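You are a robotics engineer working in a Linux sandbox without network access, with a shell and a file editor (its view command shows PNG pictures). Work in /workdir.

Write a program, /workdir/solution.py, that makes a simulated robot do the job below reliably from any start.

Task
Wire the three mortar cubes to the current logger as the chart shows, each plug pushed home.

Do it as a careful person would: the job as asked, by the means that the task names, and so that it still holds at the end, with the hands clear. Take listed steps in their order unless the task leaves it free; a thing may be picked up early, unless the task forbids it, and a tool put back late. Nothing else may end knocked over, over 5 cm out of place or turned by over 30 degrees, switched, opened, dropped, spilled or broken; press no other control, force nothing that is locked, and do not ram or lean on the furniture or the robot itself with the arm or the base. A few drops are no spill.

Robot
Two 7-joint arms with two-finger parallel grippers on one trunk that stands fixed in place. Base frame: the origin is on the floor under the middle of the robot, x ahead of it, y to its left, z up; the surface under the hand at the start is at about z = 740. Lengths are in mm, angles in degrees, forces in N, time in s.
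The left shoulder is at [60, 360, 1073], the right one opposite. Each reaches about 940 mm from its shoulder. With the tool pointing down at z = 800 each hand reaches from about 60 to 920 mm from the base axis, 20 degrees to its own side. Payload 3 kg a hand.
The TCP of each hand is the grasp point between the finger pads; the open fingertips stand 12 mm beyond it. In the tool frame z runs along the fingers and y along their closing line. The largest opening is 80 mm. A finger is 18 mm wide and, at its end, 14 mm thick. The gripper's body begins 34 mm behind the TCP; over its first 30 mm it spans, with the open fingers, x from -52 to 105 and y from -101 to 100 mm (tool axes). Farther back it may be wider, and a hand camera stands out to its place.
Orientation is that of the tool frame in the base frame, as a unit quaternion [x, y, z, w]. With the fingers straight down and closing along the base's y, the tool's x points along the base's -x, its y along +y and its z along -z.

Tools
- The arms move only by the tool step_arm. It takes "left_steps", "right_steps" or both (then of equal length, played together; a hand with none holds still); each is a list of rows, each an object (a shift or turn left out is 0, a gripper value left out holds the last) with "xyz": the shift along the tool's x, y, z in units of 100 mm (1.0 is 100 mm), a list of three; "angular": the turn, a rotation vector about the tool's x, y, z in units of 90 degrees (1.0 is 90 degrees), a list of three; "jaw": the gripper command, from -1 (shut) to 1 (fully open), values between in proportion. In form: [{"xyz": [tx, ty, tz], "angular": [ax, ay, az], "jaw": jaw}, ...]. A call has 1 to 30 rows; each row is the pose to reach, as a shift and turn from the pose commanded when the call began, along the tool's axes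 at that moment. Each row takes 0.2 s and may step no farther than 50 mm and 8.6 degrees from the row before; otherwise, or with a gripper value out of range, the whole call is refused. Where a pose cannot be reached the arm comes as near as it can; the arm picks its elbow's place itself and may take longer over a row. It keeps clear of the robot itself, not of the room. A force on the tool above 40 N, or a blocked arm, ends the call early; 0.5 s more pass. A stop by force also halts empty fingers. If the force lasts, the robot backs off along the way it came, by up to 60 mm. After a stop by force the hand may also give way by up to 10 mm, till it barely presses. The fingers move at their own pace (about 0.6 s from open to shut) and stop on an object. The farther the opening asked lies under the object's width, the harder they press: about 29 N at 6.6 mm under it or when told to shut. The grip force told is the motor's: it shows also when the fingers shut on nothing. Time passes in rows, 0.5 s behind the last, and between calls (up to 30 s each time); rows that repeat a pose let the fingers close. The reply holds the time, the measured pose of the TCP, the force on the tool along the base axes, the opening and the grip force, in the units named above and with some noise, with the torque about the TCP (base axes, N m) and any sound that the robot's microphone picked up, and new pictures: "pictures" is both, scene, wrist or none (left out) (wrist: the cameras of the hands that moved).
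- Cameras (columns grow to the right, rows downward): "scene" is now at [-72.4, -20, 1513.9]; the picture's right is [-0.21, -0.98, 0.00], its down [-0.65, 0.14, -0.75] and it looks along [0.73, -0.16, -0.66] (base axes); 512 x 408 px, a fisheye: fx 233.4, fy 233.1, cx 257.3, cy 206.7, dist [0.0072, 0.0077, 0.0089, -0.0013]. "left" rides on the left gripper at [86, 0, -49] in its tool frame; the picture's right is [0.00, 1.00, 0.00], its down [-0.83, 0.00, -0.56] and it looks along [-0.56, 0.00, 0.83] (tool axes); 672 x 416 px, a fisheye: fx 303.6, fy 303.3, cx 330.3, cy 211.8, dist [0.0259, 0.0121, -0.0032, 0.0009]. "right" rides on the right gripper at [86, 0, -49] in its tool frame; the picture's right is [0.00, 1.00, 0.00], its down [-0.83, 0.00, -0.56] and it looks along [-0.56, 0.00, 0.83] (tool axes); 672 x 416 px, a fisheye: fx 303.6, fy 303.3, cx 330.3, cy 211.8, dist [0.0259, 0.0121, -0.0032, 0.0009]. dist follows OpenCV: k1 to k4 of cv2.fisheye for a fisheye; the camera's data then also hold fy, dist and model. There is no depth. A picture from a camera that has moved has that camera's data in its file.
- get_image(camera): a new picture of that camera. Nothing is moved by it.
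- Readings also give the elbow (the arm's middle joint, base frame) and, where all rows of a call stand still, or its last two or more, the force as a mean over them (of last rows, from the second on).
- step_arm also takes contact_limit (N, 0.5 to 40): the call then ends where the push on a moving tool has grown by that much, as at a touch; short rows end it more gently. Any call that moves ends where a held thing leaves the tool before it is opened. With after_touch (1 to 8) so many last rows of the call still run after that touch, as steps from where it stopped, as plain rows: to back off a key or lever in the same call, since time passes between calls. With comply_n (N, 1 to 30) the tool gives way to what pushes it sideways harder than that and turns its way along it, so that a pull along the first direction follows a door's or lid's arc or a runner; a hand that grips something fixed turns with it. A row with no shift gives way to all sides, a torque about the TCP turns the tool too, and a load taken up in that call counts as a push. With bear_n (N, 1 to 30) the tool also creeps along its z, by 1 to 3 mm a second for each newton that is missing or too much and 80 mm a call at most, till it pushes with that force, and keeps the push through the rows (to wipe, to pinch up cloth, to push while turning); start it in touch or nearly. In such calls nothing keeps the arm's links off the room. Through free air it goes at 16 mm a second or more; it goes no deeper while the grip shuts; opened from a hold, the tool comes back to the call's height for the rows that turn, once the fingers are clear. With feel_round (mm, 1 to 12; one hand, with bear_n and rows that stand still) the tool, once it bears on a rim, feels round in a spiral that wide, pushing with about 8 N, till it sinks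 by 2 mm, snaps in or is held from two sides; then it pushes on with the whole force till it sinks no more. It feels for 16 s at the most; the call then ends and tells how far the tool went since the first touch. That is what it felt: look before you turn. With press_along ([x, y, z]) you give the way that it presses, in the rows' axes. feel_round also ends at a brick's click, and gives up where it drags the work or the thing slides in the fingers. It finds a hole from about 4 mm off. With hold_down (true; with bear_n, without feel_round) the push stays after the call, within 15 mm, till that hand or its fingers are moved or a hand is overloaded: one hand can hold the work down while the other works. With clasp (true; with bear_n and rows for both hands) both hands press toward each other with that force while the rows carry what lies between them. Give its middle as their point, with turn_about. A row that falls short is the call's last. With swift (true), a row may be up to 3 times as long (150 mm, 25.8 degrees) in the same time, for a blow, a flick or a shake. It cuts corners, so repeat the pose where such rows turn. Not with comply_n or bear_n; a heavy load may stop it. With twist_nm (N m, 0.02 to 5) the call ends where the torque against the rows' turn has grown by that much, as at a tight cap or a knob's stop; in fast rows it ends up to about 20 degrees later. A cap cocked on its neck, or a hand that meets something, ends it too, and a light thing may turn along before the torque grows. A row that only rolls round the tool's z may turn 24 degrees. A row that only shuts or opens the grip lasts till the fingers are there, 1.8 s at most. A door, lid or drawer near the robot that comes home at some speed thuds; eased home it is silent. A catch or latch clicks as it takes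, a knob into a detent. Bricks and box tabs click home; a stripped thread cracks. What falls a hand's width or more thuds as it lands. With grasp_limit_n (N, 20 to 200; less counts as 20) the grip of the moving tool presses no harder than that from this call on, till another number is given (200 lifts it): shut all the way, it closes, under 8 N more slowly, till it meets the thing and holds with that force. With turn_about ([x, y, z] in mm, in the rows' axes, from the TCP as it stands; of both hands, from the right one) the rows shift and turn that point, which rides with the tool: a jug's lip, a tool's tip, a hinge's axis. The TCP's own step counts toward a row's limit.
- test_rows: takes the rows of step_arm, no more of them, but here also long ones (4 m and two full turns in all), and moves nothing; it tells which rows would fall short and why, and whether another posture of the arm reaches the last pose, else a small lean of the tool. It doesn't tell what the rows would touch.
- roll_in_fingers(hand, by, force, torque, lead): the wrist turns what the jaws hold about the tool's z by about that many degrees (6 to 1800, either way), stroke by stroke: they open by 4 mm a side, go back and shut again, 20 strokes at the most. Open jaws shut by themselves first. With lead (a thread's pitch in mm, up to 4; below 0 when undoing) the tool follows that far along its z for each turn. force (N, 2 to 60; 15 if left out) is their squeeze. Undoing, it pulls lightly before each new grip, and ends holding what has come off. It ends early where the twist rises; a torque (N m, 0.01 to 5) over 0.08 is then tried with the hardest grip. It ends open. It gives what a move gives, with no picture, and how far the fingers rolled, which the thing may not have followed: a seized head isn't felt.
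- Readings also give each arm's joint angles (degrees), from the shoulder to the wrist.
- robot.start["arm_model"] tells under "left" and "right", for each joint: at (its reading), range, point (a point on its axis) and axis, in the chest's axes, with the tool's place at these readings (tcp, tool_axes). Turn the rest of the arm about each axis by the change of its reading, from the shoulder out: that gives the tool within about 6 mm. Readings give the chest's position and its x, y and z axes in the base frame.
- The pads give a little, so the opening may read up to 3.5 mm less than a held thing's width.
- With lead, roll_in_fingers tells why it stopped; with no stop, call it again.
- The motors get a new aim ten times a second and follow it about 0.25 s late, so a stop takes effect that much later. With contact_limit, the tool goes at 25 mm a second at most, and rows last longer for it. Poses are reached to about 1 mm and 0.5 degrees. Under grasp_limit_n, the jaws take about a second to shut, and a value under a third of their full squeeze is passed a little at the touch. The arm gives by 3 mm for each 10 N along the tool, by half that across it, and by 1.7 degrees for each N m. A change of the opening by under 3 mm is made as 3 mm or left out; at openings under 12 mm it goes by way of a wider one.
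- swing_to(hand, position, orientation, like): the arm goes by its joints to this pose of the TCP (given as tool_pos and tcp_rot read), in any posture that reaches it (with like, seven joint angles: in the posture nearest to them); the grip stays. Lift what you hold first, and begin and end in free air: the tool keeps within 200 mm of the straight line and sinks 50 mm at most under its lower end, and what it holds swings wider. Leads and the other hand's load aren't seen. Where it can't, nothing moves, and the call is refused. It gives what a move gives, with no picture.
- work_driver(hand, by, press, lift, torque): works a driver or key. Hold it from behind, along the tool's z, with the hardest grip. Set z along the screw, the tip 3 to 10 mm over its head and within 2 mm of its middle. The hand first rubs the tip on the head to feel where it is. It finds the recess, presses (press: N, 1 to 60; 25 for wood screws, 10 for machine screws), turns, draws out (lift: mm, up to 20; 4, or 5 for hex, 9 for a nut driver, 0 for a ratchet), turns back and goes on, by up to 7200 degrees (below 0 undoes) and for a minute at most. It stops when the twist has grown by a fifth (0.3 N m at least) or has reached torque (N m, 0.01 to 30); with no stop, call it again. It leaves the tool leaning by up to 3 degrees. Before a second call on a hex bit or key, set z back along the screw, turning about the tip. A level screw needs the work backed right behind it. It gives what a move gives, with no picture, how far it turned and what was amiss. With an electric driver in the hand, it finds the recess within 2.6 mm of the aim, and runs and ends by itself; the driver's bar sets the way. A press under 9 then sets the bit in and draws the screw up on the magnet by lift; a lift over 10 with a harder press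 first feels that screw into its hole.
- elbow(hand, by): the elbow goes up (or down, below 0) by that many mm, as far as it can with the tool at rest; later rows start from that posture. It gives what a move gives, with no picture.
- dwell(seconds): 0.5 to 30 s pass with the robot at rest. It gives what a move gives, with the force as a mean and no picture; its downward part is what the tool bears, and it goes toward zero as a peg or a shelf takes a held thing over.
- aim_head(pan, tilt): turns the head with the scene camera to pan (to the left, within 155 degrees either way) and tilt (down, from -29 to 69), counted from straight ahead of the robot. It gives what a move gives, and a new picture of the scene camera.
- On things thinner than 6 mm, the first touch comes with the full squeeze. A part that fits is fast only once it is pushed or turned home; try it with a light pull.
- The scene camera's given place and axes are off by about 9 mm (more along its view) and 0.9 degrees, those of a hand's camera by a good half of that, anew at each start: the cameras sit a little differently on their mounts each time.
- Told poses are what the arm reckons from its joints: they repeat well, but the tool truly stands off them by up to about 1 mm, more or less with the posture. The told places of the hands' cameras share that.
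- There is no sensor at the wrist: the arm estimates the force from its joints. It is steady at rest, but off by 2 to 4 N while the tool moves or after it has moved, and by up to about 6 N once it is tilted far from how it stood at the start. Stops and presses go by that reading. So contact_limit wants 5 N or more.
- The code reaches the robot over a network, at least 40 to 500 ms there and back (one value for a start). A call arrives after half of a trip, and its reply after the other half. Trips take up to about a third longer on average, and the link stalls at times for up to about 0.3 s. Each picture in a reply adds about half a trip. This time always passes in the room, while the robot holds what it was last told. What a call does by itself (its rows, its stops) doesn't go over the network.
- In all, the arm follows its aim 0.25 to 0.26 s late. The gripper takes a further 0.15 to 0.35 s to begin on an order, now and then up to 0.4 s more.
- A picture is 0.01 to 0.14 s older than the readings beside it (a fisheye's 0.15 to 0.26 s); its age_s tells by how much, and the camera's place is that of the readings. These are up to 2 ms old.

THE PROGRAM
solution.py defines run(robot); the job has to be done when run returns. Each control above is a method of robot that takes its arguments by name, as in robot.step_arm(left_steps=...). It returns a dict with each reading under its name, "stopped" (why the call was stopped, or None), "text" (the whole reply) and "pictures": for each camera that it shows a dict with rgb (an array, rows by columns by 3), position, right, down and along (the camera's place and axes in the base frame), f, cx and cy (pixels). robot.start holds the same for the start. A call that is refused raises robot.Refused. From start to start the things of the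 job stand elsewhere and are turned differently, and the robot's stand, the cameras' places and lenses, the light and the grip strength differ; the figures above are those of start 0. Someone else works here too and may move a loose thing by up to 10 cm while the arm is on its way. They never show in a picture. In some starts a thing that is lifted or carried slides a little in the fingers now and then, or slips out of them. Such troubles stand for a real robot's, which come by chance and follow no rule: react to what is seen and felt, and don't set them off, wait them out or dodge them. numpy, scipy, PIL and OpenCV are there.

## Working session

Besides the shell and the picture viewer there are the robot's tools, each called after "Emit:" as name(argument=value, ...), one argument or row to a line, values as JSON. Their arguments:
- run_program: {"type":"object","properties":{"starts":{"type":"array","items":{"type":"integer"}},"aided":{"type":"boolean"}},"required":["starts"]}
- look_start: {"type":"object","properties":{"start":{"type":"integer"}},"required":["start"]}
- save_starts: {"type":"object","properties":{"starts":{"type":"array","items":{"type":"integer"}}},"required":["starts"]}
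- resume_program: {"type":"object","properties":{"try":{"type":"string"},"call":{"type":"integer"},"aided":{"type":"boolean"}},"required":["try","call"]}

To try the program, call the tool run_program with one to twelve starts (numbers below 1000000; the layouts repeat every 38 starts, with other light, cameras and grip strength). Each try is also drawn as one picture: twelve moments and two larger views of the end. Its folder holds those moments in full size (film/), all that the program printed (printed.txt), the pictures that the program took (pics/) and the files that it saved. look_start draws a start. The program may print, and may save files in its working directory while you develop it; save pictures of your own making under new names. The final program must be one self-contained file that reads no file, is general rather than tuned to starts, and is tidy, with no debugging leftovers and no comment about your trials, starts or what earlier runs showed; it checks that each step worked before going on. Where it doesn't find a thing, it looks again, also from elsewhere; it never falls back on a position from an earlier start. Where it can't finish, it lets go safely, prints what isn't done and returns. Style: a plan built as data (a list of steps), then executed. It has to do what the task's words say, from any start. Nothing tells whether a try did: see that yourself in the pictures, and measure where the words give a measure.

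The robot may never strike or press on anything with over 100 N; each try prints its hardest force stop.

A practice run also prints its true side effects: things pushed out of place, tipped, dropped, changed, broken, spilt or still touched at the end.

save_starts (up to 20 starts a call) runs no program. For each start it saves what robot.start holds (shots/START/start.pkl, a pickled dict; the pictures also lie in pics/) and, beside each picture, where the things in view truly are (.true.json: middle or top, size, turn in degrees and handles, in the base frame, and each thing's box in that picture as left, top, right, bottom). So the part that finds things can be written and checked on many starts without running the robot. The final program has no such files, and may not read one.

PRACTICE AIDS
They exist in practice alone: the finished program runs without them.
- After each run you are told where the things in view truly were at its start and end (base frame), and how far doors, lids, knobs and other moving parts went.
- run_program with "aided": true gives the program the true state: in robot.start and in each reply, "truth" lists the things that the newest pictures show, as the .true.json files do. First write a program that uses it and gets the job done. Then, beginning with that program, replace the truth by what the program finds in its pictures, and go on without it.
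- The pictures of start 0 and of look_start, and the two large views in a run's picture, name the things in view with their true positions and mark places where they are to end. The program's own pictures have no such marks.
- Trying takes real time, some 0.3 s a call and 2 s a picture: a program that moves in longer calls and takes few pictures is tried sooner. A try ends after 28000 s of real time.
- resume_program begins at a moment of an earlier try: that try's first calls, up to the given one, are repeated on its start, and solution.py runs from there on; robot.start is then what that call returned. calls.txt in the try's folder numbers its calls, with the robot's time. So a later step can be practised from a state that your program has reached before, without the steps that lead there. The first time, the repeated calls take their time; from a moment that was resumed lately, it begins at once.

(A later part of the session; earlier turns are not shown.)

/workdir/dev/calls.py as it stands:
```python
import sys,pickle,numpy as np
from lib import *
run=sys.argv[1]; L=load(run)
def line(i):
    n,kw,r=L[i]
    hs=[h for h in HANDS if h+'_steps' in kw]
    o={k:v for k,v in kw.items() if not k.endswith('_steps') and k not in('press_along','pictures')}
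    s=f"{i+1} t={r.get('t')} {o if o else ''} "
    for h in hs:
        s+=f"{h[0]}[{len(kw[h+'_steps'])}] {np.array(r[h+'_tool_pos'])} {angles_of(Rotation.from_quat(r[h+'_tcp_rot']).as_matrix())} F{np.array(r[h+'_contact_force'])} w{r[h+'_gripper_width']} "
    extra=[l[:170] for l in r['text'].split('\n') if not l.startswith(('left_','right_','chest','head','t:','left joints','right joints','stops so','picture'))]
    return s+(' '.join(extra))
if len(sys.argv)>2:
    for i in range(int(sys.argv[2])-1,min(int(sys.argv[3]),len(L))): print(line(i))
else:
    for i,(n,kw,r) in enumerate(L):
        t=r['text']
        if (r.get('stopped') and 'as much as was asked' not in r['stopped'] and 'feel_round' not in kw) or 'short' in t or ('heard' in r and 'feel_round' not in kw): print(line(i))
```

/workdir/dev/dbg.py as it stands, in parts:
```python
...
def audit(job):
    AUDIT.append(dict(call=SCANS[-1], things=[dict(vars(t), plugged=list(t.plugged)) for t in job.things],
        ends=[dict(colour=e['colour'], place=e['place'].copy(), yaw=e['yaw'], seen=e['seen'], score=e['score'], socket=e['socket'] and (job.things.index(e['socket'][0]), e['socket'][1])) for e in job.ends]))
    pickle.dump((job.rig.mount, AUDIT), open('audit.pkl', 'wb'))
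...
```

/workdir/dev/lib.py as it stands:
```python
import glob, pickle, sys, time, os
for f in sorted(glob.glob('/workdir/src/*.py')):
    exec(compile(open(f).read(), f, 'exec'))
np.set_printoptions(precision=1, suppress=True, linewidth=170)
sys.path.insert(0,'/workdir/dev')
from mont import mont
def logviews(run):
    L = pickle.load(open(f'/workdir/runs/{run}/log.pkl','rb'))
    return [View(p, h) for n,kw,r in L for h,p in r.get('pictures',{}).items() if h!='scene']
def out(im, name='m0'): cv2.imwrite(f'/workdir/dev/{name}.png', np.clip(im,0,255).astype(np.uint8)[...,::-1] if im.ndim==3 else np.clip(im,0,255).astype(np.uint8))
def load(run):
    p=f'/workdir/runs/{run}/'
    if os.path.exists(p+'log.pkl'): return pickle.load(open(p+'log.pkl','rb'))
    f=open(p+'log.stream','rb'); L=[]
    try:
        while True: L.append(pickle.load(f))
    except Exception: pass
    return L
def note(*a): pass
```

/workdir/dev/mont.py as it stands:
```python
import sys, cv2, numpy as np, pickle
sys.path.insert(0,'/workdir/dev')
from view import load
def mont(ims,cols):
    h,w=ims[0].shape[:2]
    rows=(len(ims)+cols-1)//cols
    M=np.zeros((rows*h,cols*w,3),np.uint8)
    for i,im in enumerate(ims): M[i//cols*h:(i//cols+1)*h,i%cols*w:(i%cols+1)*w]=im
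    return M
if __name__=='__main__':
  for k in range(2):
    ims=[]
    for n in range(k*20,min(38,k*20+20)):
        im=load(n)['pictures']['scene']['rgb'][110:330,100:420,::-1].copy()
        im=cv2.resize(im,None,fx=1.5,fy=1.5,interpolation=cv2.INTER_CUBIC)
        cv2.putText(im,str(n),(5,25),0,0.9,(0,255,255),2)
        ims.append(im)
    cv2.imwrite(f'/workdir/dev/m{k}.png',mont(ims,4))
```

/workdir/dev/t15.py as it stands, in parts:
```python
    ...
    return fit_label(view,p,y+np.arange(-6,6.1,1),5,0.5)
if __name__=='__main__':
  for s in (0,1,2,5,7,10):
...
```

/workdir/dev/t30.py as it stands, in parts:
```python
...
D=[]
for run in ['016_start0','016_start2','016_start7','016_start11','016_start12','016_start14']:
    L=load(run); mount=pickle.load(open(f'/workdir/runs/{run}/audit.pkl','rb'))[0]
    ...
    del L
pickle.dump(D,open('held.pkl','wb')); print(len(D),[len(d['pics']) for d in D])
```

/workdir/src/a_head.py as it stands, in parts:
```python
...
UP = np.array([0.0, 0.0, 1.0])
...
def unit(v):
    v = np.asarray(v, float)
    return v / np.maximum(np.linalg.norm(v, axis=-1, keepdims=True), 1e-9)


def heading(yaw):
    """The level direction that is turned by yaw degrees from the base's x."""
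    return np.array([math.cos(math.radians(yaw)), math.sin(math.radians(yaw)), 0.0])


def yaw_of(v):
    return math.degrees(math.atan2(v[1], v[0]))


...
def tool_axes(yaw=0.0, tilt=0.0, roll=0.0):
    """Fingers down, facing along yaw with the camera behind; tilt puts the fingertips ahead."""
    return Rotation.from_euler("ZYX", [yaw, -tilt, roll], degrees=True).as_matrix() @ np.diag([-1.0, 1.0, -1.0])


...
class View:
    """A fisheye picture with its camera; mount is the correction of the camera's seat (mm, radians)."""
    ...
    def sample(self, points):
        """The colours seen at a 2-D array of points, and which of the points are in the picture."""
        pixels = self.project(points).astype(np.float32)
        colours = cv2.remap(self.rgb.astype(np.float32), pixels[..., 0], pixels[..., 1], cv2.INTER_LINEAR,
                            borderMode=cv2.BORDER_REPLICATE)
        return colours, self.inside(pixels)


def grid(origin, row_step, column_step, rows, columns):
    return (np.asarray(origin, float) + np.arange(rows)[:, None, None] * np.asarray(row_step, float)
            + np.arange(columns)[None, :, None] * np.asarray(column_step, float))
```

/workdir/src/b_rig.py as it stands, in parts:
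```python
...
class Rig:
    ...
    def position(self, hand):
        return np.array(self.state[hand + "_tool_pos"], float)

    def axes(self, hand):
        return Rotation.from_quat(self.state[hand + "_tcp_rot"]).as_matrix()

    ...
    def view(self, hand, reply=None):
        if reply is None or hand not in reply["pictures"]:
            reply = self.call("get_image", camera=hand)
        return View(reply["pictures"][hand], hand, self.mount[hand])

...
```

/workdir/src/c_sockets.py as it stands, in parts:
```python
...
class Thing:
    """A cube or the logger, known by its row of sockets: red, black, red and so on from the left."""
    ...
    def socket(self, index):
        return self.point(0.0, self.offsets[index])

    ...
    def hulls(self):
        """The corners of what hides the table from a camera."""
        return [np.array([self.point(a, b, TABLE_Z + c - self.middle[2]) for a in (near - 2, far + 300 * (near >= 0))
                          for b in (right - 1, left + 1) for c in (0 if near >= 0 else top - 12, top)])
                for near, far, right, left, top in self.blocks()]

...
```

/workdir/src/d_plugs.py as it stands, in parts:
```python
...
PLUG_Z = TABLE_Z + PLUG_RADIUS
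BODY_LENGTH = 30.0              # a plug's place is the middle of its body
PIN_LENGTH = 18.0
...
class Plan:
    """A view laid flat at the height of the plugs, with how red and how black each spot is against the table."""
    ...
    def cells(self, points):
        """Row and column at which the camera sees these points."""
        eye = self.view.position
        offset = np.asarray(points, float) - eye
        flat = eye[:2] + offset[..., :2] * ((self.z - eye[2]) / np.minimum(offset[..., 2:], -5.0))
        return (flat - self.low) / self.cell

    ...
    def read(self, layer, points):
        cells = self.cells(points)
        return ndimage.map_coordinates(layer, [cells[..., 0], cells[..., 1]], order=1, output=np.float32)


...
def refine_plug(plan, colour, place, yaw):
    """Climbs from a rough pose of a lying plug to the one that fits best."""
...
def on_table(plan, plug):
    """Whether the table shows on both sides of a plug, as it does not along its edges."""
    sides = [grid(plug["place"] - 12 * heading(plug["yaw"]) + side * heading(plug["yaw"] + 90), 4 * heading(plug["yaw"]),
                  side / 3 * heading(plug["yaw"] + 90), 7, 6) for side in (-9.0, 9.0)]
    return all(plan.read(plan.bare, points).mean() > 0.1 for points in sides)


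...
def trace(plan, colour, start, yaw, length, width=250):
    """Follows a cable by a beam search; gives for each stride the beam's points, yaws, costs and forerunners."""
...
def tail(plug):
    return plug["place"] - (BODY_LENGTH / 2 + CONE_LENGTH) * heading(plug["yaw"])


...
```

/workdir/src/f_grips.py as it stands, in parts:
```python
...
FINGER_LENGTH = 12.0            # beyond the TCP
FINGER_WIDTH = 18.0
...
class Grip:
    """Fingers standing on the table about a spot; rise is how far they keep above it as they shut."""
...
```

```bash
cd /workdir/dev; cat > t31.py <<'EOF'
from lib import *
PROFILE = np.array([(s, 5.1) for s in np.arange(-15, 15.1, 5)] + [(-19, 3.5), (-22.5, 2.9), (-26, 2.3)])
def held_fit(views, position, axes, colour, tip, tilt):
    eye = (views[-1].position - position) @ axes
    sheet = grid((0, -8, -8), (0, 0, 0.5), (0, 0.5, 0), 72, 33)     # across the fingers, in the tool frame
    rgb = np.array([view.sample(position + sheet @ axes.T)[0] for view in views])
    red, green, blue = np.moveaxis(rgb, -1, 0)
    if colour == "red":
        own = np.clip(((red - green) / (red + green + 10) - 0.2) * 8, -1, 1).min(0)
    else:
        light = rgb.max(-1).max(0)
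        own = np.clip((np.percentile(views[-1].rgb, 75) * 0.5 - light) / 15, -1, 1)
    rays = unit(sheet - eye)
    at_pads = eye + rays * ((FINGER_WIDTH / 2 - eye[0]) / rays[..., :1])
    clear = (np.abs(sheet[..., 1]) < 3.2) | (at_pads[..., 2] > FINGER_LENGTH + 1) | (colour == "red")
    axis = tool_axes(0, tilt)[0]
    pivot = tip - axis * tip[0] / axis[0]
    reach = np.linalg.norm(tip - pivot)
    aside = unit(np.cross(pivot - eye, (0, 1, 0)))
    best = []
    for pitch, shift in itertools.product(np.arange(-36, 37, 1.5), np.arange(-6, 6.1, 0.5)):
        turned = tool_axes(0, tilt + pitch)[0]
        new = pivot + shift * aside + reach * turned
        balls = new + (PROFILE[:, :1] - BODY_LENGTH / 2 - PIN_LENGTH) * turned - eye
        depth = PROFILE[:, 1] - np.sqrt(np.sum(balls ** 2, 1) - (rays[clear] @ balls.T) ** 2)
        best.append((np.sum(own[clear] * np.clip(depth.max(1) * 2 + 0.5, 0, 1)) - 0.5*abs(shift) - 0.1*abs(pitch), pitch, shift, new, depth.max(1)))
    s, pitch, shift, new, depth = max(best, key=lambda b: b[0])
    m = np.zeros(own.shape); m[clear] = depth > 0
    return s/max(m.sum(),1), pitch, shift, new, rgb[-1], own*clear, m
if __name__=='__main__':
  D=pickle.load(open('held.pkl','rb')); ims=[]
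  for n,d in enumerate(D):
    views=[View(p,d['hand'],d['mount']) for p in d['pics']]; position,axes=d['pose'][-1]
    for v,(p,a) in zip(views,d['pose']):   # carry each camera to the last pose
        v.position=position+axes@(a.T@(v.position-p)); v.axes=axes@a.T@v.axes
    g=Grip((0,0,PLUG_Z),0,d['tilt'],22,rise=d['rise'])
    tip=(np.array([33-d['along'],0,PLUG_Z])-g.position-d['lift']*UP)@tool_axes(0,d['tilt'])
    s,pitch,shift,new,rgb,own,m=held_fit(views,position,axes,d['colour'],tip,d['tilt'])
    dz=(tool_axes(0,d['tilt'])@(new-tip))[2]
    print(n,d['run'][9:],d['call'],d['colour'][0],'t',int(d['tilt']),'rise',d['rise'],'above',d['above'],'w',d['width'],'| q %.2f pitch %.1f shift %.1f dz %.1f'%(s,pitch,shift,dz),'| pin',d['pin'])
    im=cv2.resize(rgb,None,fx=2.5,fy=2.5); mm=cv2.resize(m.astype(np.uint8),im.shape[1::-1],interpolation=cv2.INTER_NEAREST)
    im=np.ascontiguousarray(np.clip(im*1.3,0,255).astype(np.uint8)); cv2.drawContours(im,cv2.findContours(mm,cv2.RETR_LIST,cv2.CHAIN_APPROX_NONE)[0],-1,(0,255,0),1)
    cv2.putText(im,str(n),(2,12),0,0.45,(255,255,0),1); ims.append(im)
  out(mont(ims,15))
EOF
time python3 t31.py
```

```text
0 0 62 r t 10 rise 0.0 above 0.4 w 10.1 | q 0.65 pitch 1.5 shift 1.0 dz -0.0 | pin [17.  -0.2 -0.1]
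1 0 125 r t 10 rise 0.0 above 0.5 w 10.5 | q 0.76 pitch 4.5 shift 2.0 dz -1.0 | pin [22.7  2.6 -0.8]
2 0 152 b t 10 rise 3.8 above 0.9 w 10.1 | q 0.83 pitch 0.0 shift -2.0 dz -1.8 | pin [21.2 -0.5  0.4]
3 0 204 b t 10 rise 3.8 above 4.0 w 10.1 | q 0.82 pitch -3.0 shift -2.0 dz 0.4 | pin [15.4 -1.1 -0.1]
4 0 281 b t 10 rise 0.0 above 0.9 w 10.1 | q 0.74 pitch 0.0 shift -1.5 dz -1.4 | pin [11.6 -0.9  1.1]
5 0 421 b t 10 rise 0.0 above 0.8 w 10.5 | q 0.82 pitch -7.5 shift -6.0 dz -0.3 | pin [ 9.3 -3.3 -3.2]
6 0 459 b t 10 rise 3.8 above 1.1 w 10.1 | q 0.74 pitch -13.5 shift -6.0 dz 4.5 | pin [49.8  0.4 -2.1]
7 0 488 b t 10 rise 0.0 above 0.5 w 10.1 | q 0.80 pitch -3.0 shift -1.0 dz 1.0 | pin [13.7  0.2 -0. ]
8 0 515 r t 10 rise 3.8 above 4.2 w 10.1 | q 0.62 pitch -16.5 shift -6.0 dz 4.2 | pin [16.8  1.1 -0.2]
9 0 549 r t 10 rise 3.8 above 1.6 w 10.1 | q 0.08 pitch 36.0 shift -2.5 dz -27.5 | pin [12.3 -0.3  0.6]
10 0 592 r t 10 rise 0.0 above 0.4 w 10.1 | q 0.65 pitch 0.0 shift 0.0 dz 0.0 | pin [12.9  0.5  0.3]
11 0 623 r t 10 rise 3.8 above 2.2 w 10.1 | q 0.68 pitch 0.0 shift 0.5 dz 0.5 | pin [11.6 -0.   0.5]
12 0 699 b t 10 rise 0.0 above 0.5 w 10.5 | q 0.88 pitch -3.0 shift -1.0 dz 1.0 | pin [14.5  0.3 -1.3]
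13 2 31 b t 10 rise 0.0 above 0.4 w 10.4 | q 0.62 pitch 0.0 shift -1.0 dz -0.9 | pin [56.1 -3.6 -1.9]
14 2 63 b t 10 rise 0.0 above 0.1 w 10.4 | q 0.79 pitch -3.0 shift -1.0 dz 1.0 | pin [15.5 -0.6 -0.4]
15 2 95 r t 10 rise 0.0 above 0.4 w 10.4 | q 0.75 pitch -1.5 shift -0.5 dz 0.5 | pin [11.8 -0.8 -0.1]
16 2 173 r t 10 rise 0.0 above 0.3 w 10.4 | q 0.86 pitch 21.0 shift 6.0 dz -7.7 | pin [20.9  1.7 -0.9]
17 2 296 b t 22 rise 0.0 above 0.5 w 10.4 | q 0.65 pitch 27.0 shift -6.0 dz -21.3 | pin [13.5 -1.  -0. ]
18 2 338 b t 10 rise 3.8 above 2.8 w 10.0 | q 0.75 pitch -3.0 shift 0.0 dz 2.1 | pin [13.  -0.7 -2. ]
19 2 410 r t 10 rise 0.0 above 0.2 w 10.4 | q 0.67 pitch 34.5 shift 0.0 dz -20.9 | pin [6.4 4.7 2.6]
20 2 486 r t 10 rise 0.0 above 0.5 w 10.4 | q 0.81 pitch -3.0 shift -1.5 dz 0.5 | pin [14.  -0.4  0.1]
21 2 532 b t 10 rise 3.8 above 0.6 w 10.0 | q 0.90 pitch -16.5 shift -6.0 dz 6.7 | pin [54.3 -0.3 -2.9]
22 2 582 b t 10 rise 0.0 above 0.4 w 10.4 | q 0.80 pitch 4.5 shift 1.0 dz -2.0 | pin [ 8.5 -1.3  0.7]
23 2 609 r t 10 rise 3.8 above 3.1 w 10.0 | q 0.54 pitch 0.0 shift 2.0 dz 1.8 | pin [11.   0.9 -0.3]
24 2 638 r t 10 rise 3.8 above 0.2 w 10.0 | q 0.77 pitch 1.5 shift 1.0 dz -0.0 | pin [10.9 -0.2 -0. ]
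25 2 696 r t 10 rise 0.0 above 0.2 w 10.4 | q 0.74 pitch -3.0 shift -0.5 dz 1.5 | pin [12.5 -0.4  0.3]
26 7 31 b t 10 rise 0.0 above 0.0 w 10.4 | q 0.89 pitch 1.5 shift 1.0 dz -0.1 | pin [19.3 -1.7 -1.3]
27 7 59 b t 10 rise 0.0 above 0.2 w 10.6 | q 0.90 pitch -1.5 shift -1.5 dz -0.4 | pin [20.1  0.1 -0.5]
28 7 137 r t 10 rise 0.0 above 0.0 w 10.4 | q 0.88 pitch 6.0 shift 2.0 dz -2.1 | pin [17.2 -1.8 -1.2]
29 7 279 r t 10 rise 0.0 above 0.5 w 10.1 | q 0.87 pitch -1.5 shift -1.5 dz -0.4 | pin [18.9  1.6 -0.4]
30 7 352 b t 10 rise 0.0 above 0.0 w 10.2 | q 0.92 pitch -12.0 shift -5.5 dz 2.6 | pin [10.6 -4.1  0.2]
31 7 361 b t 10 rise 0.0 above 0.0 w 10.2 | q 0.84 pitch -1.5 shift -2.5 dz -1.4 | pin [10.9 -2.1  2.9]
32 7 402 b t 10 rise 0.0 above 0.3 w 10.2 | q 0.91 pitch -12.0 shift -4.5 dz 3.5 | pin [15.5  0.6 -1. ]
33 7 448 b t 16 rise 3.8 above 3.2 w 9.8 | q 0.96 pitch 1.5 shift 1.5 dz 0.4 | pin [12.4 -0.   0.1]
34 7 496 b t 10 rise 0.0 above 0.2 w 10.1 | q 0.75 pitch -15.0 shift -5.5 dz 4.4 | pin [22.  -0.8  0.1]
35 7 547 b t 10 rise 0.0 above 0.1 w 10.6 | q 0.93 pitch 0.0 shift 0.5 dz 0.4 | pin [19.3  0.3 -0.7]
36 7 586 r t 10 rise 0.0 above 0.4 w 9.9 | q 0.88 pitch 0.0 shift 0.5 dz 0.4 | pin [16.3  2.8  0.3]
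37 11 43 b t 10 rise 0.0 above -0.2 w 10.2 | q 0.78 pitch -3.0 shift -1.0 dz 1.0 | pin [12.3 -0.9 -0.3]
38 11 102 b t 10 rise 0.0 above 0.5 w 10.2 | q 0.83 pitch -3.0 shift -2.0 dz 0.3 | pin [14.  -1.4  0.1]
39 11 165 r t 10 rise 3.8 above 3.7 w 9.9 | q 0.69 pitch 0.0 shift -0.5 dz -0.5 | pin [ 9.8 -0.8 -0.9]
40 11 279 r t 10 rise 0.0 above 0.1 w 10.2 | q 0.78 pitch -4.5 shift -1.0 dz 2.0 | pin [16.1  2.6 -0.8]
41 11 308 b t 10 rise 3.8 above 4.3 w 10.2 | q 0.90 pitch -10.5 shift -4.0 dz 3.6 | pin [15.1 -1.1 -0.1]
42 11 335 b t 10 rise 0.0 above 1.0 w 10.2 | q 0.83 pitch -1.5 shift -1.5 dz -0.4 | pin [12.2 -0.5  1.1]
43 11 383 r t 10 rise 3.8 above 3.8 w 10.2 | q 0.64 pitch 0.0 shift 2.0 dz 1.8 | pin [16.3  0.8 -1.4]
44 11 404 r t 10 rise 0.0 above 1.0 w 10.2 | q 0.77 pitch 0.0 shift -1.0 dz -0.9 | pin [12.  -0.5  1.1]
45 11 449 b t 10 rise 0.0 above -0.2 w 10.2 | q 0.77 pitch -3.0 shift -1.0 dz 1.0 | pin [13.9 -1.2 -0.2]
46 11 497 b t 10 rise 0.0 above 0.8 w 10.5 | q 0.87 pitch -10.5 shift -5.0 dz 2.1 | pin [19.8 -1.3  0. ]
47 11 648 r t 10 rise 3.8 above 0.1 w 10.2 | q 0.68 pitch 4.5 shift 1.0 dz -2.0 | pin [ 7.5 -0.7  1.2]
48 12 29 b t 10 rise 0.0 above 0.2 w 10.1 | q 0.85 pitch -4.5 shift -2.0 dz 1.1 | pin [15.2 -1.5 -0.2]
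49 12 56 b t 22 rise 0.0 above 0.4 w 10.3 | q 0.71 pitch -3.0 shift -1.5 dz 0.5 | pin [13.3 -0.5  0.2]
50 12 100 b t 10 rise 3.8 above 0.9 w 9.9 | q 0.87 pitch -9.0 shift -4.0 dz 3.1 | pin [13.7 -0.5  0.3]
51 12 160 b t 10 rise 3.8 above 3.4 w 10.6 | q 0.74 pitch 3.0 shift 0.0 dz -1.8 | pin [ 8.9  0.1 -0.4]
52 12 169 b t 10 rise 3.8 above 3.4 w 10.6 | q 0.77 pitch 3.0 shift 0.5 dz -1.3 | pin [22.3 -4.4 -1.8]
53 12 276 r t 16 rise 0.0 above 0.3 w 10.3 | q 0.83 pitch -1.5 shift 0.5 dz 1.4 | pin [13.7  0.3 -0.1]
54 12 316 r t 10 rise 0.0 above 0.5 w 10.1 | q 0.73 pitch -1.5 shift 0.5 dz 1.4 | pin [14.6  0.9 -0. ]
55 12 343 b t 10 rise 0.0 above 0.5 w 10.6 | q 0.84 pitch 0.0 shift 0.0 dz 0.0 | pin [18.2  0.3 -0.6]
56 12 363 b t 10 rise 0.0 above 0.3 w 10.3 | q 0.87 pitch -22.5 shift -6.0 dz 8.7 | pin [14.3  0.1 -0.1]
57 12 420 r t 10 rise 0.0 above 0.3 w 10.8 | q 0.61 pitch 9.0 shift -2.5 dz -8.0 | pin [12.4 -1.4 -0.4]
58 12 448 r t 22 rise 3.8 above 3.4 w 9.9 | q 0.64 pitch 30.0 shift -2.5 dz -20.9 | pin [16.1 -0.6 -0.8]
59 12 469 r t 10 rise 3.8 above 0.3 w 9.9 | q 0.85 pitch -1.5 shift -0.5 dz 0.7 | pin [15.  -0.2 -0.5]
60 12 495 r t 10 rise 0.0 above 0.4 w 10.1 | q 0.85 pitch 0.0 shift 0.0 dz 0.0 | pin [14.4 -0.   0.4]
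61 14 29 b t 10 rise 0.0 above 0.5 w 10.8 | q 0.76 pitch 6.0 shift -2.0 dz -5.7 | pin [17.4 -1.  -0.6]
62 14 66 b t 10 rise 0.0 above 0.5 w 10.4 | q 0.88 pitch -1.5 shift -0.5 dz 0.5 | pin [14.4  0.2 -0.4]
63 14 96 r t 10 rise 0.0 above 0.3 w 10.8 | q 0.65 pitch 0.0 shift 0.0 dz 0.0 | pin [19.3  1.6 -1.7]
64 14 135 r t 10 rise 0.0 above 0.3 w 10.4 | q 0.83 pitch 0.0 shift 0.5 dz 0.5 | pin [13.8  0.4  0.1]
65 14 191 b t 10 rise 3.8 above 1.6 w 10.0 | q 0.95 pitch -19.5 shift -5.5 dz 6.3 | pin [12.3  0.6  0.9]
66 14 238 b t 10 rise 0.0 above 0.3 w 10.0 | q 0.91 pitch 10.5 shift 4.0 dz -3.0 | pin [10.6 -0.1  0.6]
67 14 309 r t 10 rise 0.0 above 0.4 w 10.4 | q 0.71 pitch 0.0 shift 0.0 dz -0.0 | pin [13.4  0.4 -0.1]
68 14 389 r t 10 rise 3.8 above 0.3 w 10.0 | q 0.51 pitch -1.5 shift -1.0 dz 0.2 | pin [16.6  1.6 -0.3]
69 14 439 b t 10 rise 3.8 above 4.9 w 10.0 | q 0.93 pitch -21.0 shift -6.0 dz 8.8 | pin [20.2  0.4 -1.8]
70 14 555 r t 10 rise 0.0 above 0.3 w 10.0 | q 0.74 pitch -3.0 shift -1.0 dz 1.0 | pin [15.   2.1 -0.2]
71 14 583 r t 10 rise 0.0 above 0.3 w 10.0 | q 0.87 pitch 0.0 shift 0.5 dz 0.5 | pin [12.9  0.3 -0.3]
real	0m24.133s
user	0m24.175s
sys	0m0.120s
```

View /workdir/dev/m0.png

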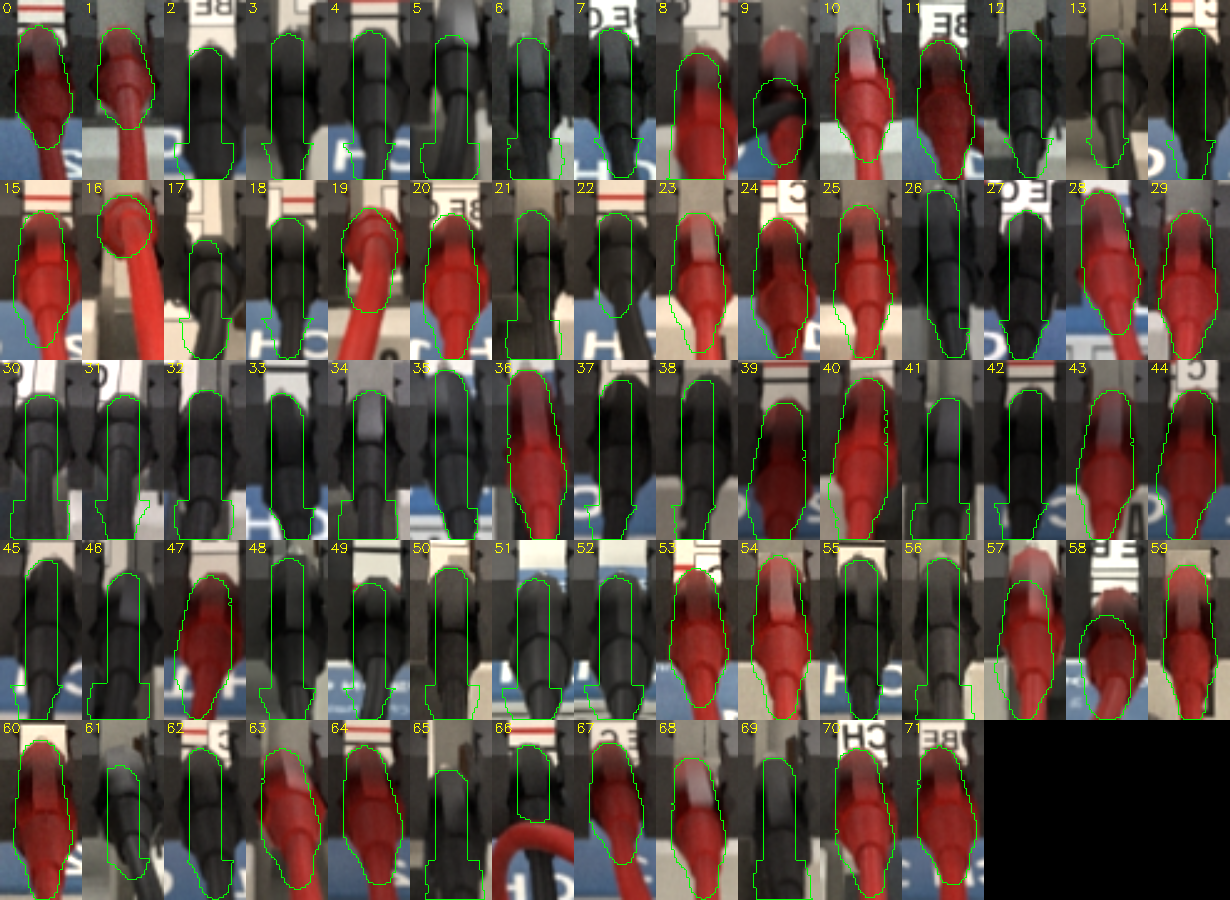

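```bash
cd /workdir/dev; python3 calls.py 016_start2 410 424 | cut -c1-215; echo; python3 calls.py 016_start11 208 222 | cut -c1-300; grep -A3 "^plug black 9" ../runs/016_start12/notes.txt | grep -E "draw out|choice" | head; grep -E "draw out| rake" ../runs/016_start12/notes.txt | head -24 | tr '\n' ';'
```

```text
410 t=1015.3 {'bear_n': 12.0, 'feel_round': 4} r[10] [ 730.  -282.4  810.4] [ 0.5 10.3  0.6] F[-14.6  -2.8  -1.9] w10.4 the right tool went since the first touch: [6.2, 4.1, 2.8]
411 t=1016.9  r[5] [ 728.9 -282.3  808. ] [ 0.6 10.8  0.7] F[ 3.4 -2.  -3.4] w10.4 
412 t=1018.0  r[2] [ 727.4 -282.3  808.9] [ 0.6 10.3  0.6] F[ 1.8 -2.1 -9.2] w10.4 
413 t=1020.2  r[8] [ 683.4 -282.9  810.2] [ 0.7 10.6  0.7] F[ 3.8  0.  -6.7] w10.4 
414 t=1022.1 {'contact_limit': 5.0} r[5] [ 682.1 -282.1  829.5] [ 0.7 10.3  0.7] F[-2.4 -0.3 -2.8] w10.4 stopped in row 2 (right hand): the force on the tool changed by as much as was asked; the commanded pose now l
415 t=1023.1 {'contact_limit': 5.0} r[4] [ 681.6 -281.6  829.2] [ 0.7 10.4  0.7] F[-5.5 -1.3 -2.5] w10.4 stopped in row 1 (right hand): the force on the tool changed by as much as was asked; the commanded pose now l
416 t=1024.2 {'contact_limit': 5.0} r[4] [ 681.3 -281.9  828.7] [ 0.7 10.4  0.7] F[-3.4 -2.1 -3.3] w10.4 stopped in row 1 (right hand): the force on the tool changed by as much as was asked; the commanded pose now l
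417 t=1025.5 {'contact_limit': 9.0} r[22] [ 677.1 -284.4  824.6] [ 6.5 10.6  0.3] F[-2.5 -0.4 -4.7] w10.4 stopped in row 2 (right hand): the force on the tool changed by as much as was asked; the commanded pose now 
418 t=1026.7 {'contact_limit': 9.0} r[22] [ 673.8 -287.   820.9] [10.  10.7 -0. ] F[-2.7 -0.5 -6.4] w10.4 stopped in row 2 (right hand): the force on the tool changed by as much as was asked; the commanded pose now 
419 t=1027.9 {'contact_limit': 9.0} r[21] [ 671.8 -287.9  818.2] [11.8 11.  -0.3] F[-1.5  0.2 -4.6] w10.4 stopped in row 2 (right hand): the force on the tool changed by as much as was asked; the commanded pose now 
420 t=1028.8  r[1] [ 672.  -287.8  818.6] [11.8 10.8 -0.3] F[-0.8 -1.1 -5. ] w10.4 
421 t=1031.3  r[4] [ 672.1 -287.4  819.2] [11.7 10.7 -0.3] F[ 1.8 -0.9  0.7] w36.3 
422 t=1032.8  r[4] [ 672.3 -288.1  871.7] [11.7 11.  -0.3] F[-0.3  0.1  0.1] w36.3 
423 t=1033.7  r[1] [ 672.4 -288.3  906.6] [11.7 11.  -0.4] F[1.3 1.1 1.7] w36.3 
424 t=1034.7  r[2] [ 672.3 -288.4  960.6] [11.7 11.  -0.4] F[-0.4 -0.1  1.8] w36.3 

208 t=442.9  l[2] [662.7  73.  960.1] [ -0.1 -14.    0.1] F[ 1.   0.6 -0.5] w79.9 
209 t=444.3 {'hand': 'left', 'position': [591.3837881876453, 178.20645345094638, 1000.0], 'orientation': [0.0, 0.9876883405951378, 0.0, -0.15643446504023087], 'like': [18.886507824504857, 0.0, 0.0, 120.0, 0.0, 60.0, 18.886507824504857]} 
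210 t=446.9 {'hand': 'right', 'position': [591.3837881876453, -141.79354654905362, 1000.0], 'orientation': [0.0, 0.9876883405951378, 0.0, -0.15643446504023087], 'like': [22.324923454209895, 0.0, 0.0, 120.0, 0.0, 60.0, 22.324923454209895]} 
211 t=448.0  l[2] [ 591.5  178.3 1000.4] [ -0.3 -17.9  -0.2] F[ 0.5 -0.6  0.1] w79.9 r[2] [ 591.9 -141.5 1000.1] [ -0.2 -17.9  -0. ] F[0.6 1.3 0.8] w79.9 
212 t=450.5 {'hand': 'right', 'position': [631.3837881876453, -71.79354654905362, 1000.0], 'orientation': [0.0, 0.9876883405951378, 0.0, -0.15643446504023087], 'like': [26.766414783018835, 0.0, 0.0, 120.0, 0.0, 60.0, 26.766414783018835]} 
213 t=452.2 {'hand': 'left', 'position': [631.3837881876453, 248.20645345094638, 1000.0], 'orientation': [0.0, 0.9876883405951378, 0.0, -0.15643446504023087], 'like': [11.070305554839742, 0.0, 0.0, 120.0, 0.0, 60.0, 11.070305554839734]} 
214 t=453.9  l[2] [ 631.1  248.4 1000. ] [ -0.3 -17.9  -0.2] F[-0.2  1.7  0.6] w79.9 r[2] [ 631.2  -71.6 1000.2] [ -0.2 -17.9  -0. ] F[1.5 1.1 0.4] w79.9 
215 t=457.8  l[4] [631.8 130.6 999.6] [  0.2 -18.2  -0.3] F[0.3 2.3 1.8] w79.9 stopped in row 4 (right hand): the force on the tool passed its limit at 40 N (the readings are from after the stop) (hand on the other arm); the commanded pose is now th
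216 t=458.9  l[2] [ 591.7  181.9 1000.8] [  0.4 -17.9   0.8] F[-0.1  0.8  0.2] w79.9 
217 t=460.1 {'hand': 'right', 'position': [591.3837881876453, -141.79354654905362, 1000.0], 'orientation': [0.0, 0.9876883405951378, 0.0, -0.15643446504023087], 'like': [22.324923454209895, 0.0, 0.0, 120.0, 0.0, 60.0, 22.324923454209895]} 
218 t=461.1  l[2] [ 590.6  178.4 1000.4] [ -0.5 -17.9  -0.3] F[ 1.1  0.8 -0.3] w79.9 r[2] [ 591.6 -141.4  999.5] [  0.4 -18.1   0.1] F[ 1.7 -0.6 -0.1] w79.9 
219 t=463.5 {'hand': 'right', 'position': [631.3837881876453, -71.79354654905362, 1000.0], 'orientation': [0.0, 0.9876883405951378, 0.0, -0.15643446504023087], 'like': [26.766414783018835, 0.0, 0.0, 120.0, 0.0, 60.0, 26.766414783018835]} 
220 t=464.7 {'hand': 'left', 'position': [631.3837881876453, 248.20645345094638, 1000.0], 'orientation': [0.0, 0.9876883405951378, 0.0, -0.15643446504023087], 'like': [11.070305554839742, 0.0, 0.0, 120.0, 0.0, 60.0, 11.070305554839734]} 
221 t=465.7  l[2] [631.3 248.1 999.9] [  0.  -17.9   0.1] F[-0.9  0.9  1.4] w79.9 r[2] [631.9 -71.6 999.8] [  0.2 -18.1   0. ] F[ 0.1  1.3 -0.4] w79.9 
222 t=469.4 {'hand': 'right', 'position': [631.3837881876453, -211.79354654905362, 1000.0], 'orientation': [0.0, 0.9876883405951378, 0.0, -0.15643446504023087], 'like': [14.5410241658205, 0.0, 0.0, 120.0, 0.0, 60.0, 14.5410241658205]} 
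 choice cable left cost 1.35 trouble 0.12 tilt 4.0 yaw 20 along -46
 draw out 46 touch 0.3 width 2.2
 choice plug right cost 0.54 trouble 0.46 tilt 10.0 yaw 28 along -1
 choice cable right cost 1.26 trouble 0.06 tilt 4.0 yaw -3 along -38
 draw out 38 touch 0.3 width 0.0
 choice rake left cost 1.59 trouble 0.79 tilt 20.0 yaw 0 along -47
 choice cable right cost 1.73 trouble 0.12 tilt 4.0 yaw -8 along -46
 draw out 46 touch 0.4 width 0.0
 choice rake left cost 2.18 trouble 0.98 tilt 20.0 yaw 0 along -68
 choice cable right cost 2.19 trouble 0.18 tilt 4.0 yaw -3 along -54
 choice rake left cost 0.84 trouble 0.04 tilt 20.0 yaw 0 along -17; rake [664.  -34.3 745.5] 20.0 touch 0.0 way 44; draw out 46 touch 0.3 width 2.2; draw out 38 touch 0.3 width 0.0; choice rake left cost 1.59 trouble 0.79 tilt 20.0 yaw 0 along -47; rake [695.4 -78.1 745.5] 20.0 touch 0.3 way 44; draw out 46 touch 0.4 width 0.0; choice rake left cost 2.18 trouble 0.98 tilt 20.0 yaw 0 along -68; rake [673.8 -70.3 745.5] 20.0 touch 0.2 way 44; draw out 54 touch 0.6 width 0.0; choice rake left cost 1.49 trouble 0.69 tilt 20.0 yaw 0 along -35; rake [695.8  85.8 745.5] 20.0 touch 0.9 way 36; draw out 86 touch 0.2 width 2.2; choice rake left cost 2.19 trouble 0.59 tilt 20.0 yaw 0 along -42; rake [701.4 -75.4 745.5] 20.0 touch 0.4 way 68; choice rake left cost 3.06 trouble 1.06 tilt 20.0 yaw 0 along -81; rake [659.5 -70.7 745.5] 20.0 touch 0.2 way 60; choice rake left cost 3.41 trouble 1.01 tilt 20.0 yaw 0 along -70; rake [671.  -77.2 745.5] 20.0 touch 0.1 way 60; draw out 62 touch 0.5 width 0.0; draw out 70 touch 0.4 width 0.0; draw out 78 touch 0.3 width 0.0; draw out 54 touch 0.5 width 0.0; choice rake left cost 4.54 trouble 1.74 tilt 20.0 yaw 0 along -87;
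```

```bash
cd /workdir/dev; python3 - <<'EOF'
from lib import *
ims=[]
def add(run,calls):
    L=load(run)
    for c,h in calls:
        while not L[c-1][2].get('pictures'): c+=1
        P=L[c-1][2]['pictures']; im=np.ascontiguousarray(P[h if h in P else list(P)[0]]['rgb'][::-1,::-1])[:,36:636].copy()
        cv2.putText(im,f'{run[4:]} {c}',(5,16),0,0.55,(255,255,0),1); ims.append(im)
add('016_start12',[(189,'right'),(190,'right')])
add('016_start2',[(190,'left'),(191,'left')])
import json
for run,ks in (('016_start4',(206,)),('016_start15',(156,))):
    fs=sorted(glob.glob(f'/workdir/runs/{run}/pics/*.png')); print(len(fs)); 
    print(open(f'/workdir/runs/{run}/calls.txt').read().split('\n')[ks[0]-2:ks[0]+3])
out(mont(ims,2))
EOF
```

```text
111
['205 468.3 s swing_to', '206 470.1 s step_arm', '207 473.9 s swing_to', '208 475.5 s step_arm', '209 476.9 s step_arm']
130
['155 378.9 s swing_to', '156 380.5 s step_arm', '157 384.8 s swing_to', '158 386.9 s step_arm', '159 388.4 s step_arm']
```

View /workdir/dev/m0.png

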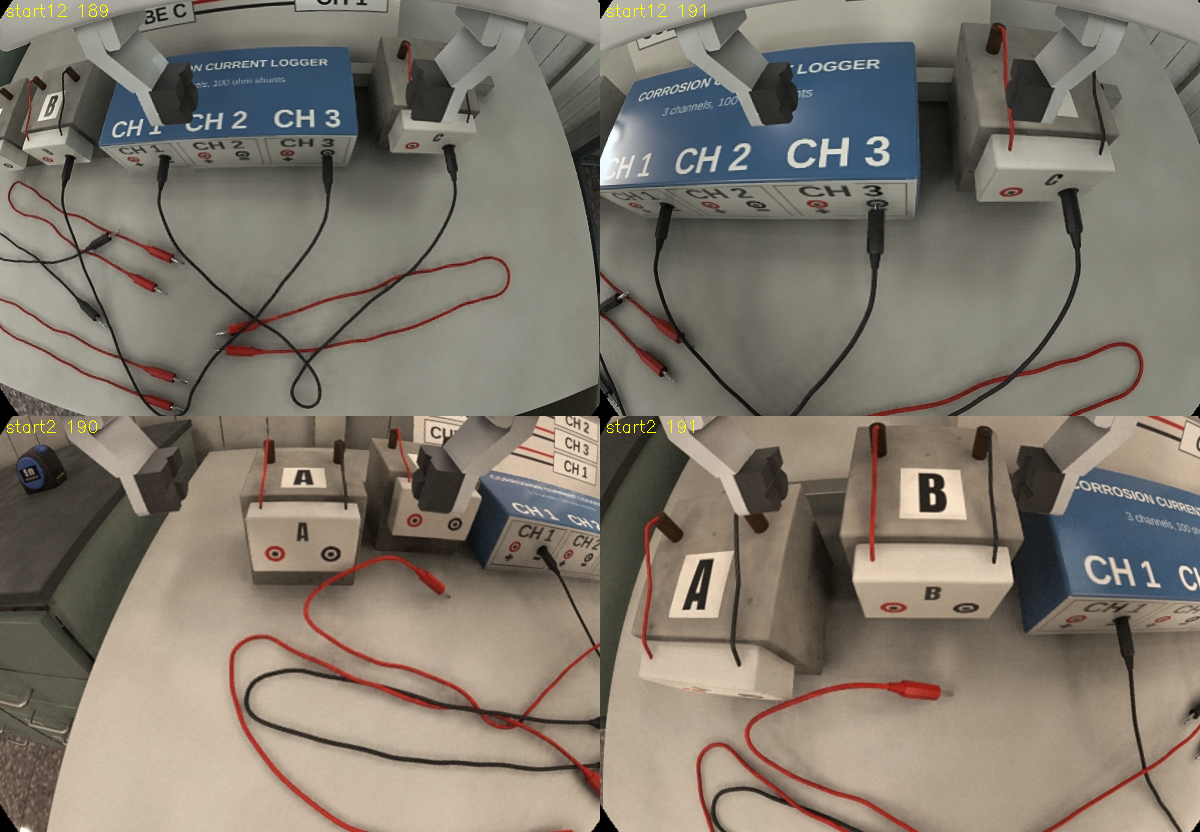

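```bash
cd /workdir/dev; cat >> lib.py <<'EOF'
import json
class Run:
    """views and things of a run, from its log or its pics"""
    def __init__(s, run):
        s.run=run; s.L=load(run); s.mount,s.audit=pickle.load(open(f'/workdir/runs/{run}/audit.pkl','rb'))
    def things(s, call):
        a=[x for x in s.audit if x['call']<=call][-1]; T=[]
        for d in a['things']:
            t=Thing.__new__(Thing); vars(t).update(d); T.append(t)
        return T
    def views(s, call):
        return [View(p,h,s.mount[h]) for h,p in s.L[call-1][2]['pictures'].items()]
    def plans(s, call):
        T=s.things(call); x=T[0].middle[0]
        return [Plan(v,(x-390,v.position[1]-330),(x+40,v.position[1]+330),[h for t in T for h in t.hulls()]) for v in s.views(call)]
EOF
cat > t32.py <<'EOF'
from lib import *
ims=[]
for run,calls,colour,x,y,yaw in (('016_start11',(205,211,214),'red',591,73,-150),('016_start14',(455,542),'black',667,59,-90)):
    R=Run(run)
    for c in calls:
        while len(R.L[c-1][2].get('pictures',{}))<2: c+=1
        for plan in R.plans(c):
            best=max((refine_plug(plan,colour,np.array([x+dx,y+dy,PLUG_Z]),yaw+dt) for dx in(-6,0,6) for dy in (-8,0,8) for dt in (-15,0,15)),key=lambda p:p['score'])
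            print(run,c,plan.view.hand,best['place'],round(best['yaw']),round(best['score'],2),on_table(plan,best))
            r,k=plan.cells(np.array([x,y,PLUG_Z])).astype(int)
            if k<50 or k>600: continue
            sl=np.s_[r-50:r+50,k-50:k+50]
            ims.append(cv2.resize(np.vstack([plan.rgb[sl][::-1,::-1]*1.3]+[np.dstack([m[sl][::-1,::-1]*255]*3) for m in (plan.mask['red'],plan.mask['black'])]).astype(np.float32),None,fx=1.5,fy=1.5).clip(0,255).astype(np.uint8))
out(mont(ims,8))
EOF
python3 t32.py
```

```text
016_start11 205 right [590.7  73.  745.5] -150 0.61 True
016_start11 205 left [588.8  71.6 745.5] -152 0.23 True
016_start11 211 right [591.5  73.3 745.5] -150 0.58 True
016_start11 211 left [589.2  71.8 745.5] -152 0.21 True
016_start11 214 right [591.   72.7 745.5] -148 0.45 True
016_start11 214 left [589.6  72.5 745.5] -152 0.25 True
016_start14 455 right [668.4  68.4 745.5] -74 -0.03 True
016_start14 455 left [669.1  62.9 745.5] -65 -0.16 True
016_start14 542 right [667.   56.8 745.5] -100 0.22 True
016_start14 542 left [668.5  62.3 745.5] -76 0.07 True
```

View /workdir/dev/m0.png

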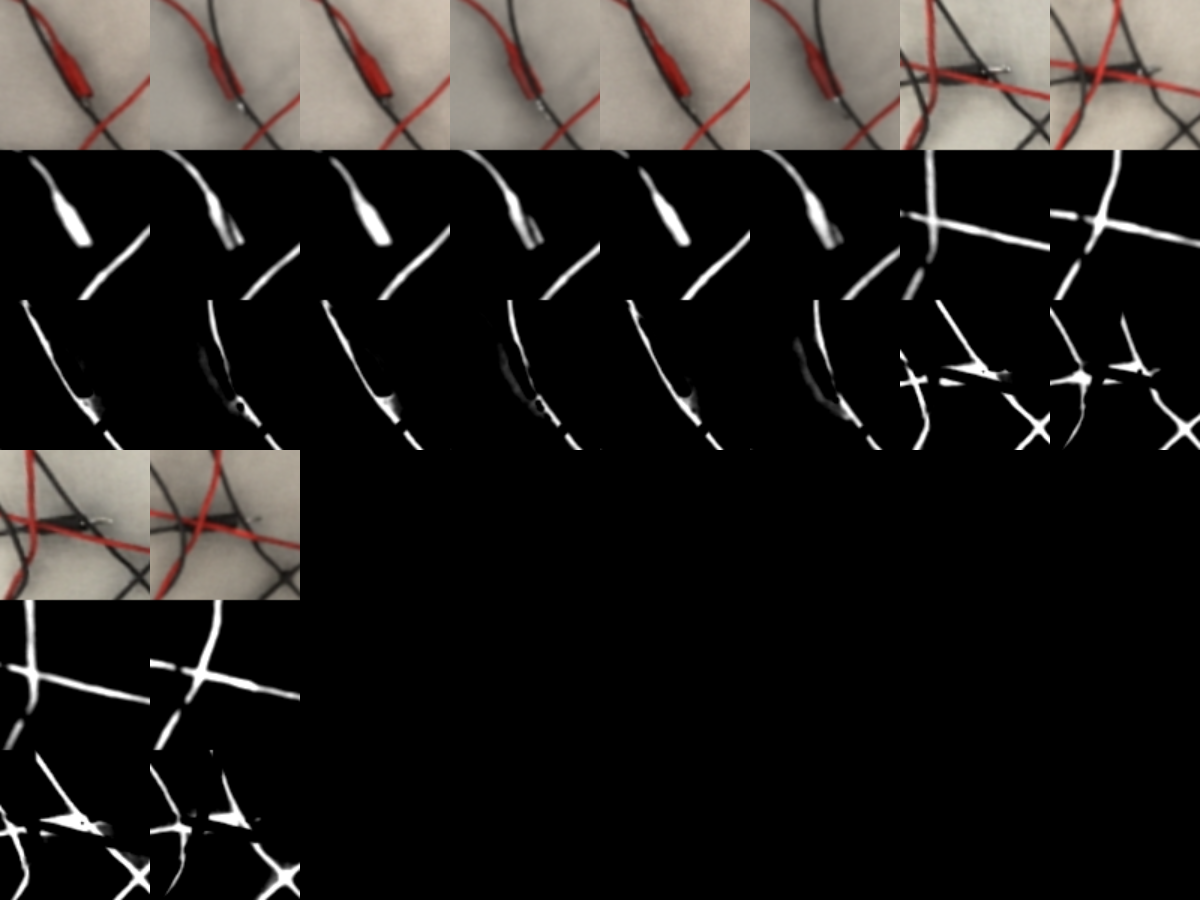

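```bash
cd /workdir/dev; cat > t33.py <<'EOF'
from lib import *
def partner_path(plan, colour, tail3, yaw, length):
    cells = plan.cells(np.array([tail3, tail3 - 5 * heading(yaw)])) * plan.cell + plan.low
    path, index = [], 0
    beams = trace(plan, colour, np.array([*cells[0], PLUG_Z]), yaw_of(cells[1] - cells[0]), length)
    for points, yaws, _, before in reversed(beams):
        path.append((points[index], yaws[index])); index = before[index]
    return path[::-1], beams[-1][2][0]
if __name__=='__main__':
  ims=[]
  for run in ('016_start0','016_start7','016_start11','016_start14'):
    R=Run(run); last=-99
    for a in R.audit:
        c=a['call']; E=a['ends']
        todo=[i for i,e in enumerate(E) if not e['socket'] and E[i^1]['socket']]
        if not todo or c-last<45: continue
        last=c; T=R.things(c); x=T[0].middle[0]
        for i in todo[:1]:
            t=T[E[i^1]['socket'][0]]; s=t.socket(E[i^1]['socket'][1])
            v=min(R.views(c),key=lambda v:abs(v.position[1]-(s[1]+E[i]['place'][1])/2))
            plan=Plan(v,(x-420,v.position[1]-450),(x+40,v.position[1]+450),[h for t in T for h in t.hulls()])
            path,cost=partner_path(plan,E[i]['colour'],s-41*heading(t.yaw),t.yaw,900)
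            d=[np.linalg.norm(p-tail(E[i])) for p,_ in path]; k=int(np.argmin(d))
            print(run,c,i,E[i]['colour'],E[i]['seen'],'nearest %.0f at %d cost %.0f'%(d[k],4*k,cost))
            im=np.ascontiguousarray(np.clip(plan.rgb*1.2,0,255).astype(np.uint8))
            for p,_ in path[::3]: cv2.circle(im,tuple(plan.cells(p)[::-1].astype(int).tolist()),3,(0,255,0),-1)
            cv2.circle(im,tuple(plan.cells(E[i]['place'])[::-1].astype(int).tolist()),15,(0,0,255),3)
            im=cv2.resize(im[::-1,::-1],None,fx=1/3,fy=1/3,interpolation=cv2.INTER_AREA); cv2.putText(im,f'{run[9:]} {c}',(2,12),0,0.45,(255,255,0),1); ims.append(im)
  out(mont(ims,4))
EOF
time python3 t33.py
```

```text
016_start0 77 3 red True nearest 183 at 164 cost 14
016_start0 159 11 black True nearest 2 at 660 cost 58
016_start0 294 9 black True nearest 111 at 120 cost 84
016_start0 361 9 black True nearest 130 at 124 cost 79
016_start0 406 9 black True nearest 2 at 656 cost 37
016_start0 474 6 black True nearest 2 at 660 cost 36
016_start0 530 4 red True nearest 2 at 660 cost 49
016_start0 579 9 black True nearest 32 at 624 cost 40
016_start0 651 9 black True nearest 1 at 676 cost 57
016_start7 46 11 black True nearest 258 at 236 cost 102
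016_start7 151 5 red True nearest 1 at 640 cost 61
016_start7 207 5 red True nearest 2 at 636 cost 59
016_start7 261 5 red True nearest 1 at 640 cost 51
016_start7 416 8 black True nearest 115 at 304 cost 89
016_start7 511 6 black True nearest 1 at 656 cost 24
016_start11 57 7 black True nearest 1 at 664 cost 54
016_start11 179 3 red True nearest 1 at 628 cost 35
016_start11 227 3 red False nearest 0 at 636 cost 35
016_start11 294 0 red True nearest 2 at 652 cost 48
016_start11 348 0 red True nearest 2 at 648 cost 58
016_start11 418 0 red True nearest 2 at 656 cost 59
016_start11 463 0 red True nearest 1 at 652 cost 60
016_start11 529 0 red True nearest 1 at 664 cost 64
016_start11 577 0 red True nearest 1 at 660 cost 67
016_start11 635 0 red True nearest 2 at 652 cost 48
016_start11 688 3 red False nearest 50 at 148 cost 50
016_start11 736 3 red False nearest 50 at 148 cost 49
016_start14 53 10 black True nearest 131 at 680 cost 68
016_start14 119 4 red True nearest 65 at 600 cost 66
016_start14 205 7 black True nearest 122 at 256 cost 55
016_start14 322 3 red True nearest 151 at 56 cost 77
016_start14 375 3 red True nearest 86 at 132 cost 70
016_start14 455 9 black False nearest 10 at 776 cost 35
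016_start14 503 9 black False nearest 13 at 780 cost 39
016_start14 570 0 red True nearest 2 at 644 cost 26
016_start14 619 9 black False nearest 269 at 264 cost 56
016_start14 667 9 black False nearest 268 at 468 cost 54
016_start14 715 9 black False nearest 268 at 276 cost 54
real	0m7.714s
user	0m7.285s
sys	0m0.634s
```

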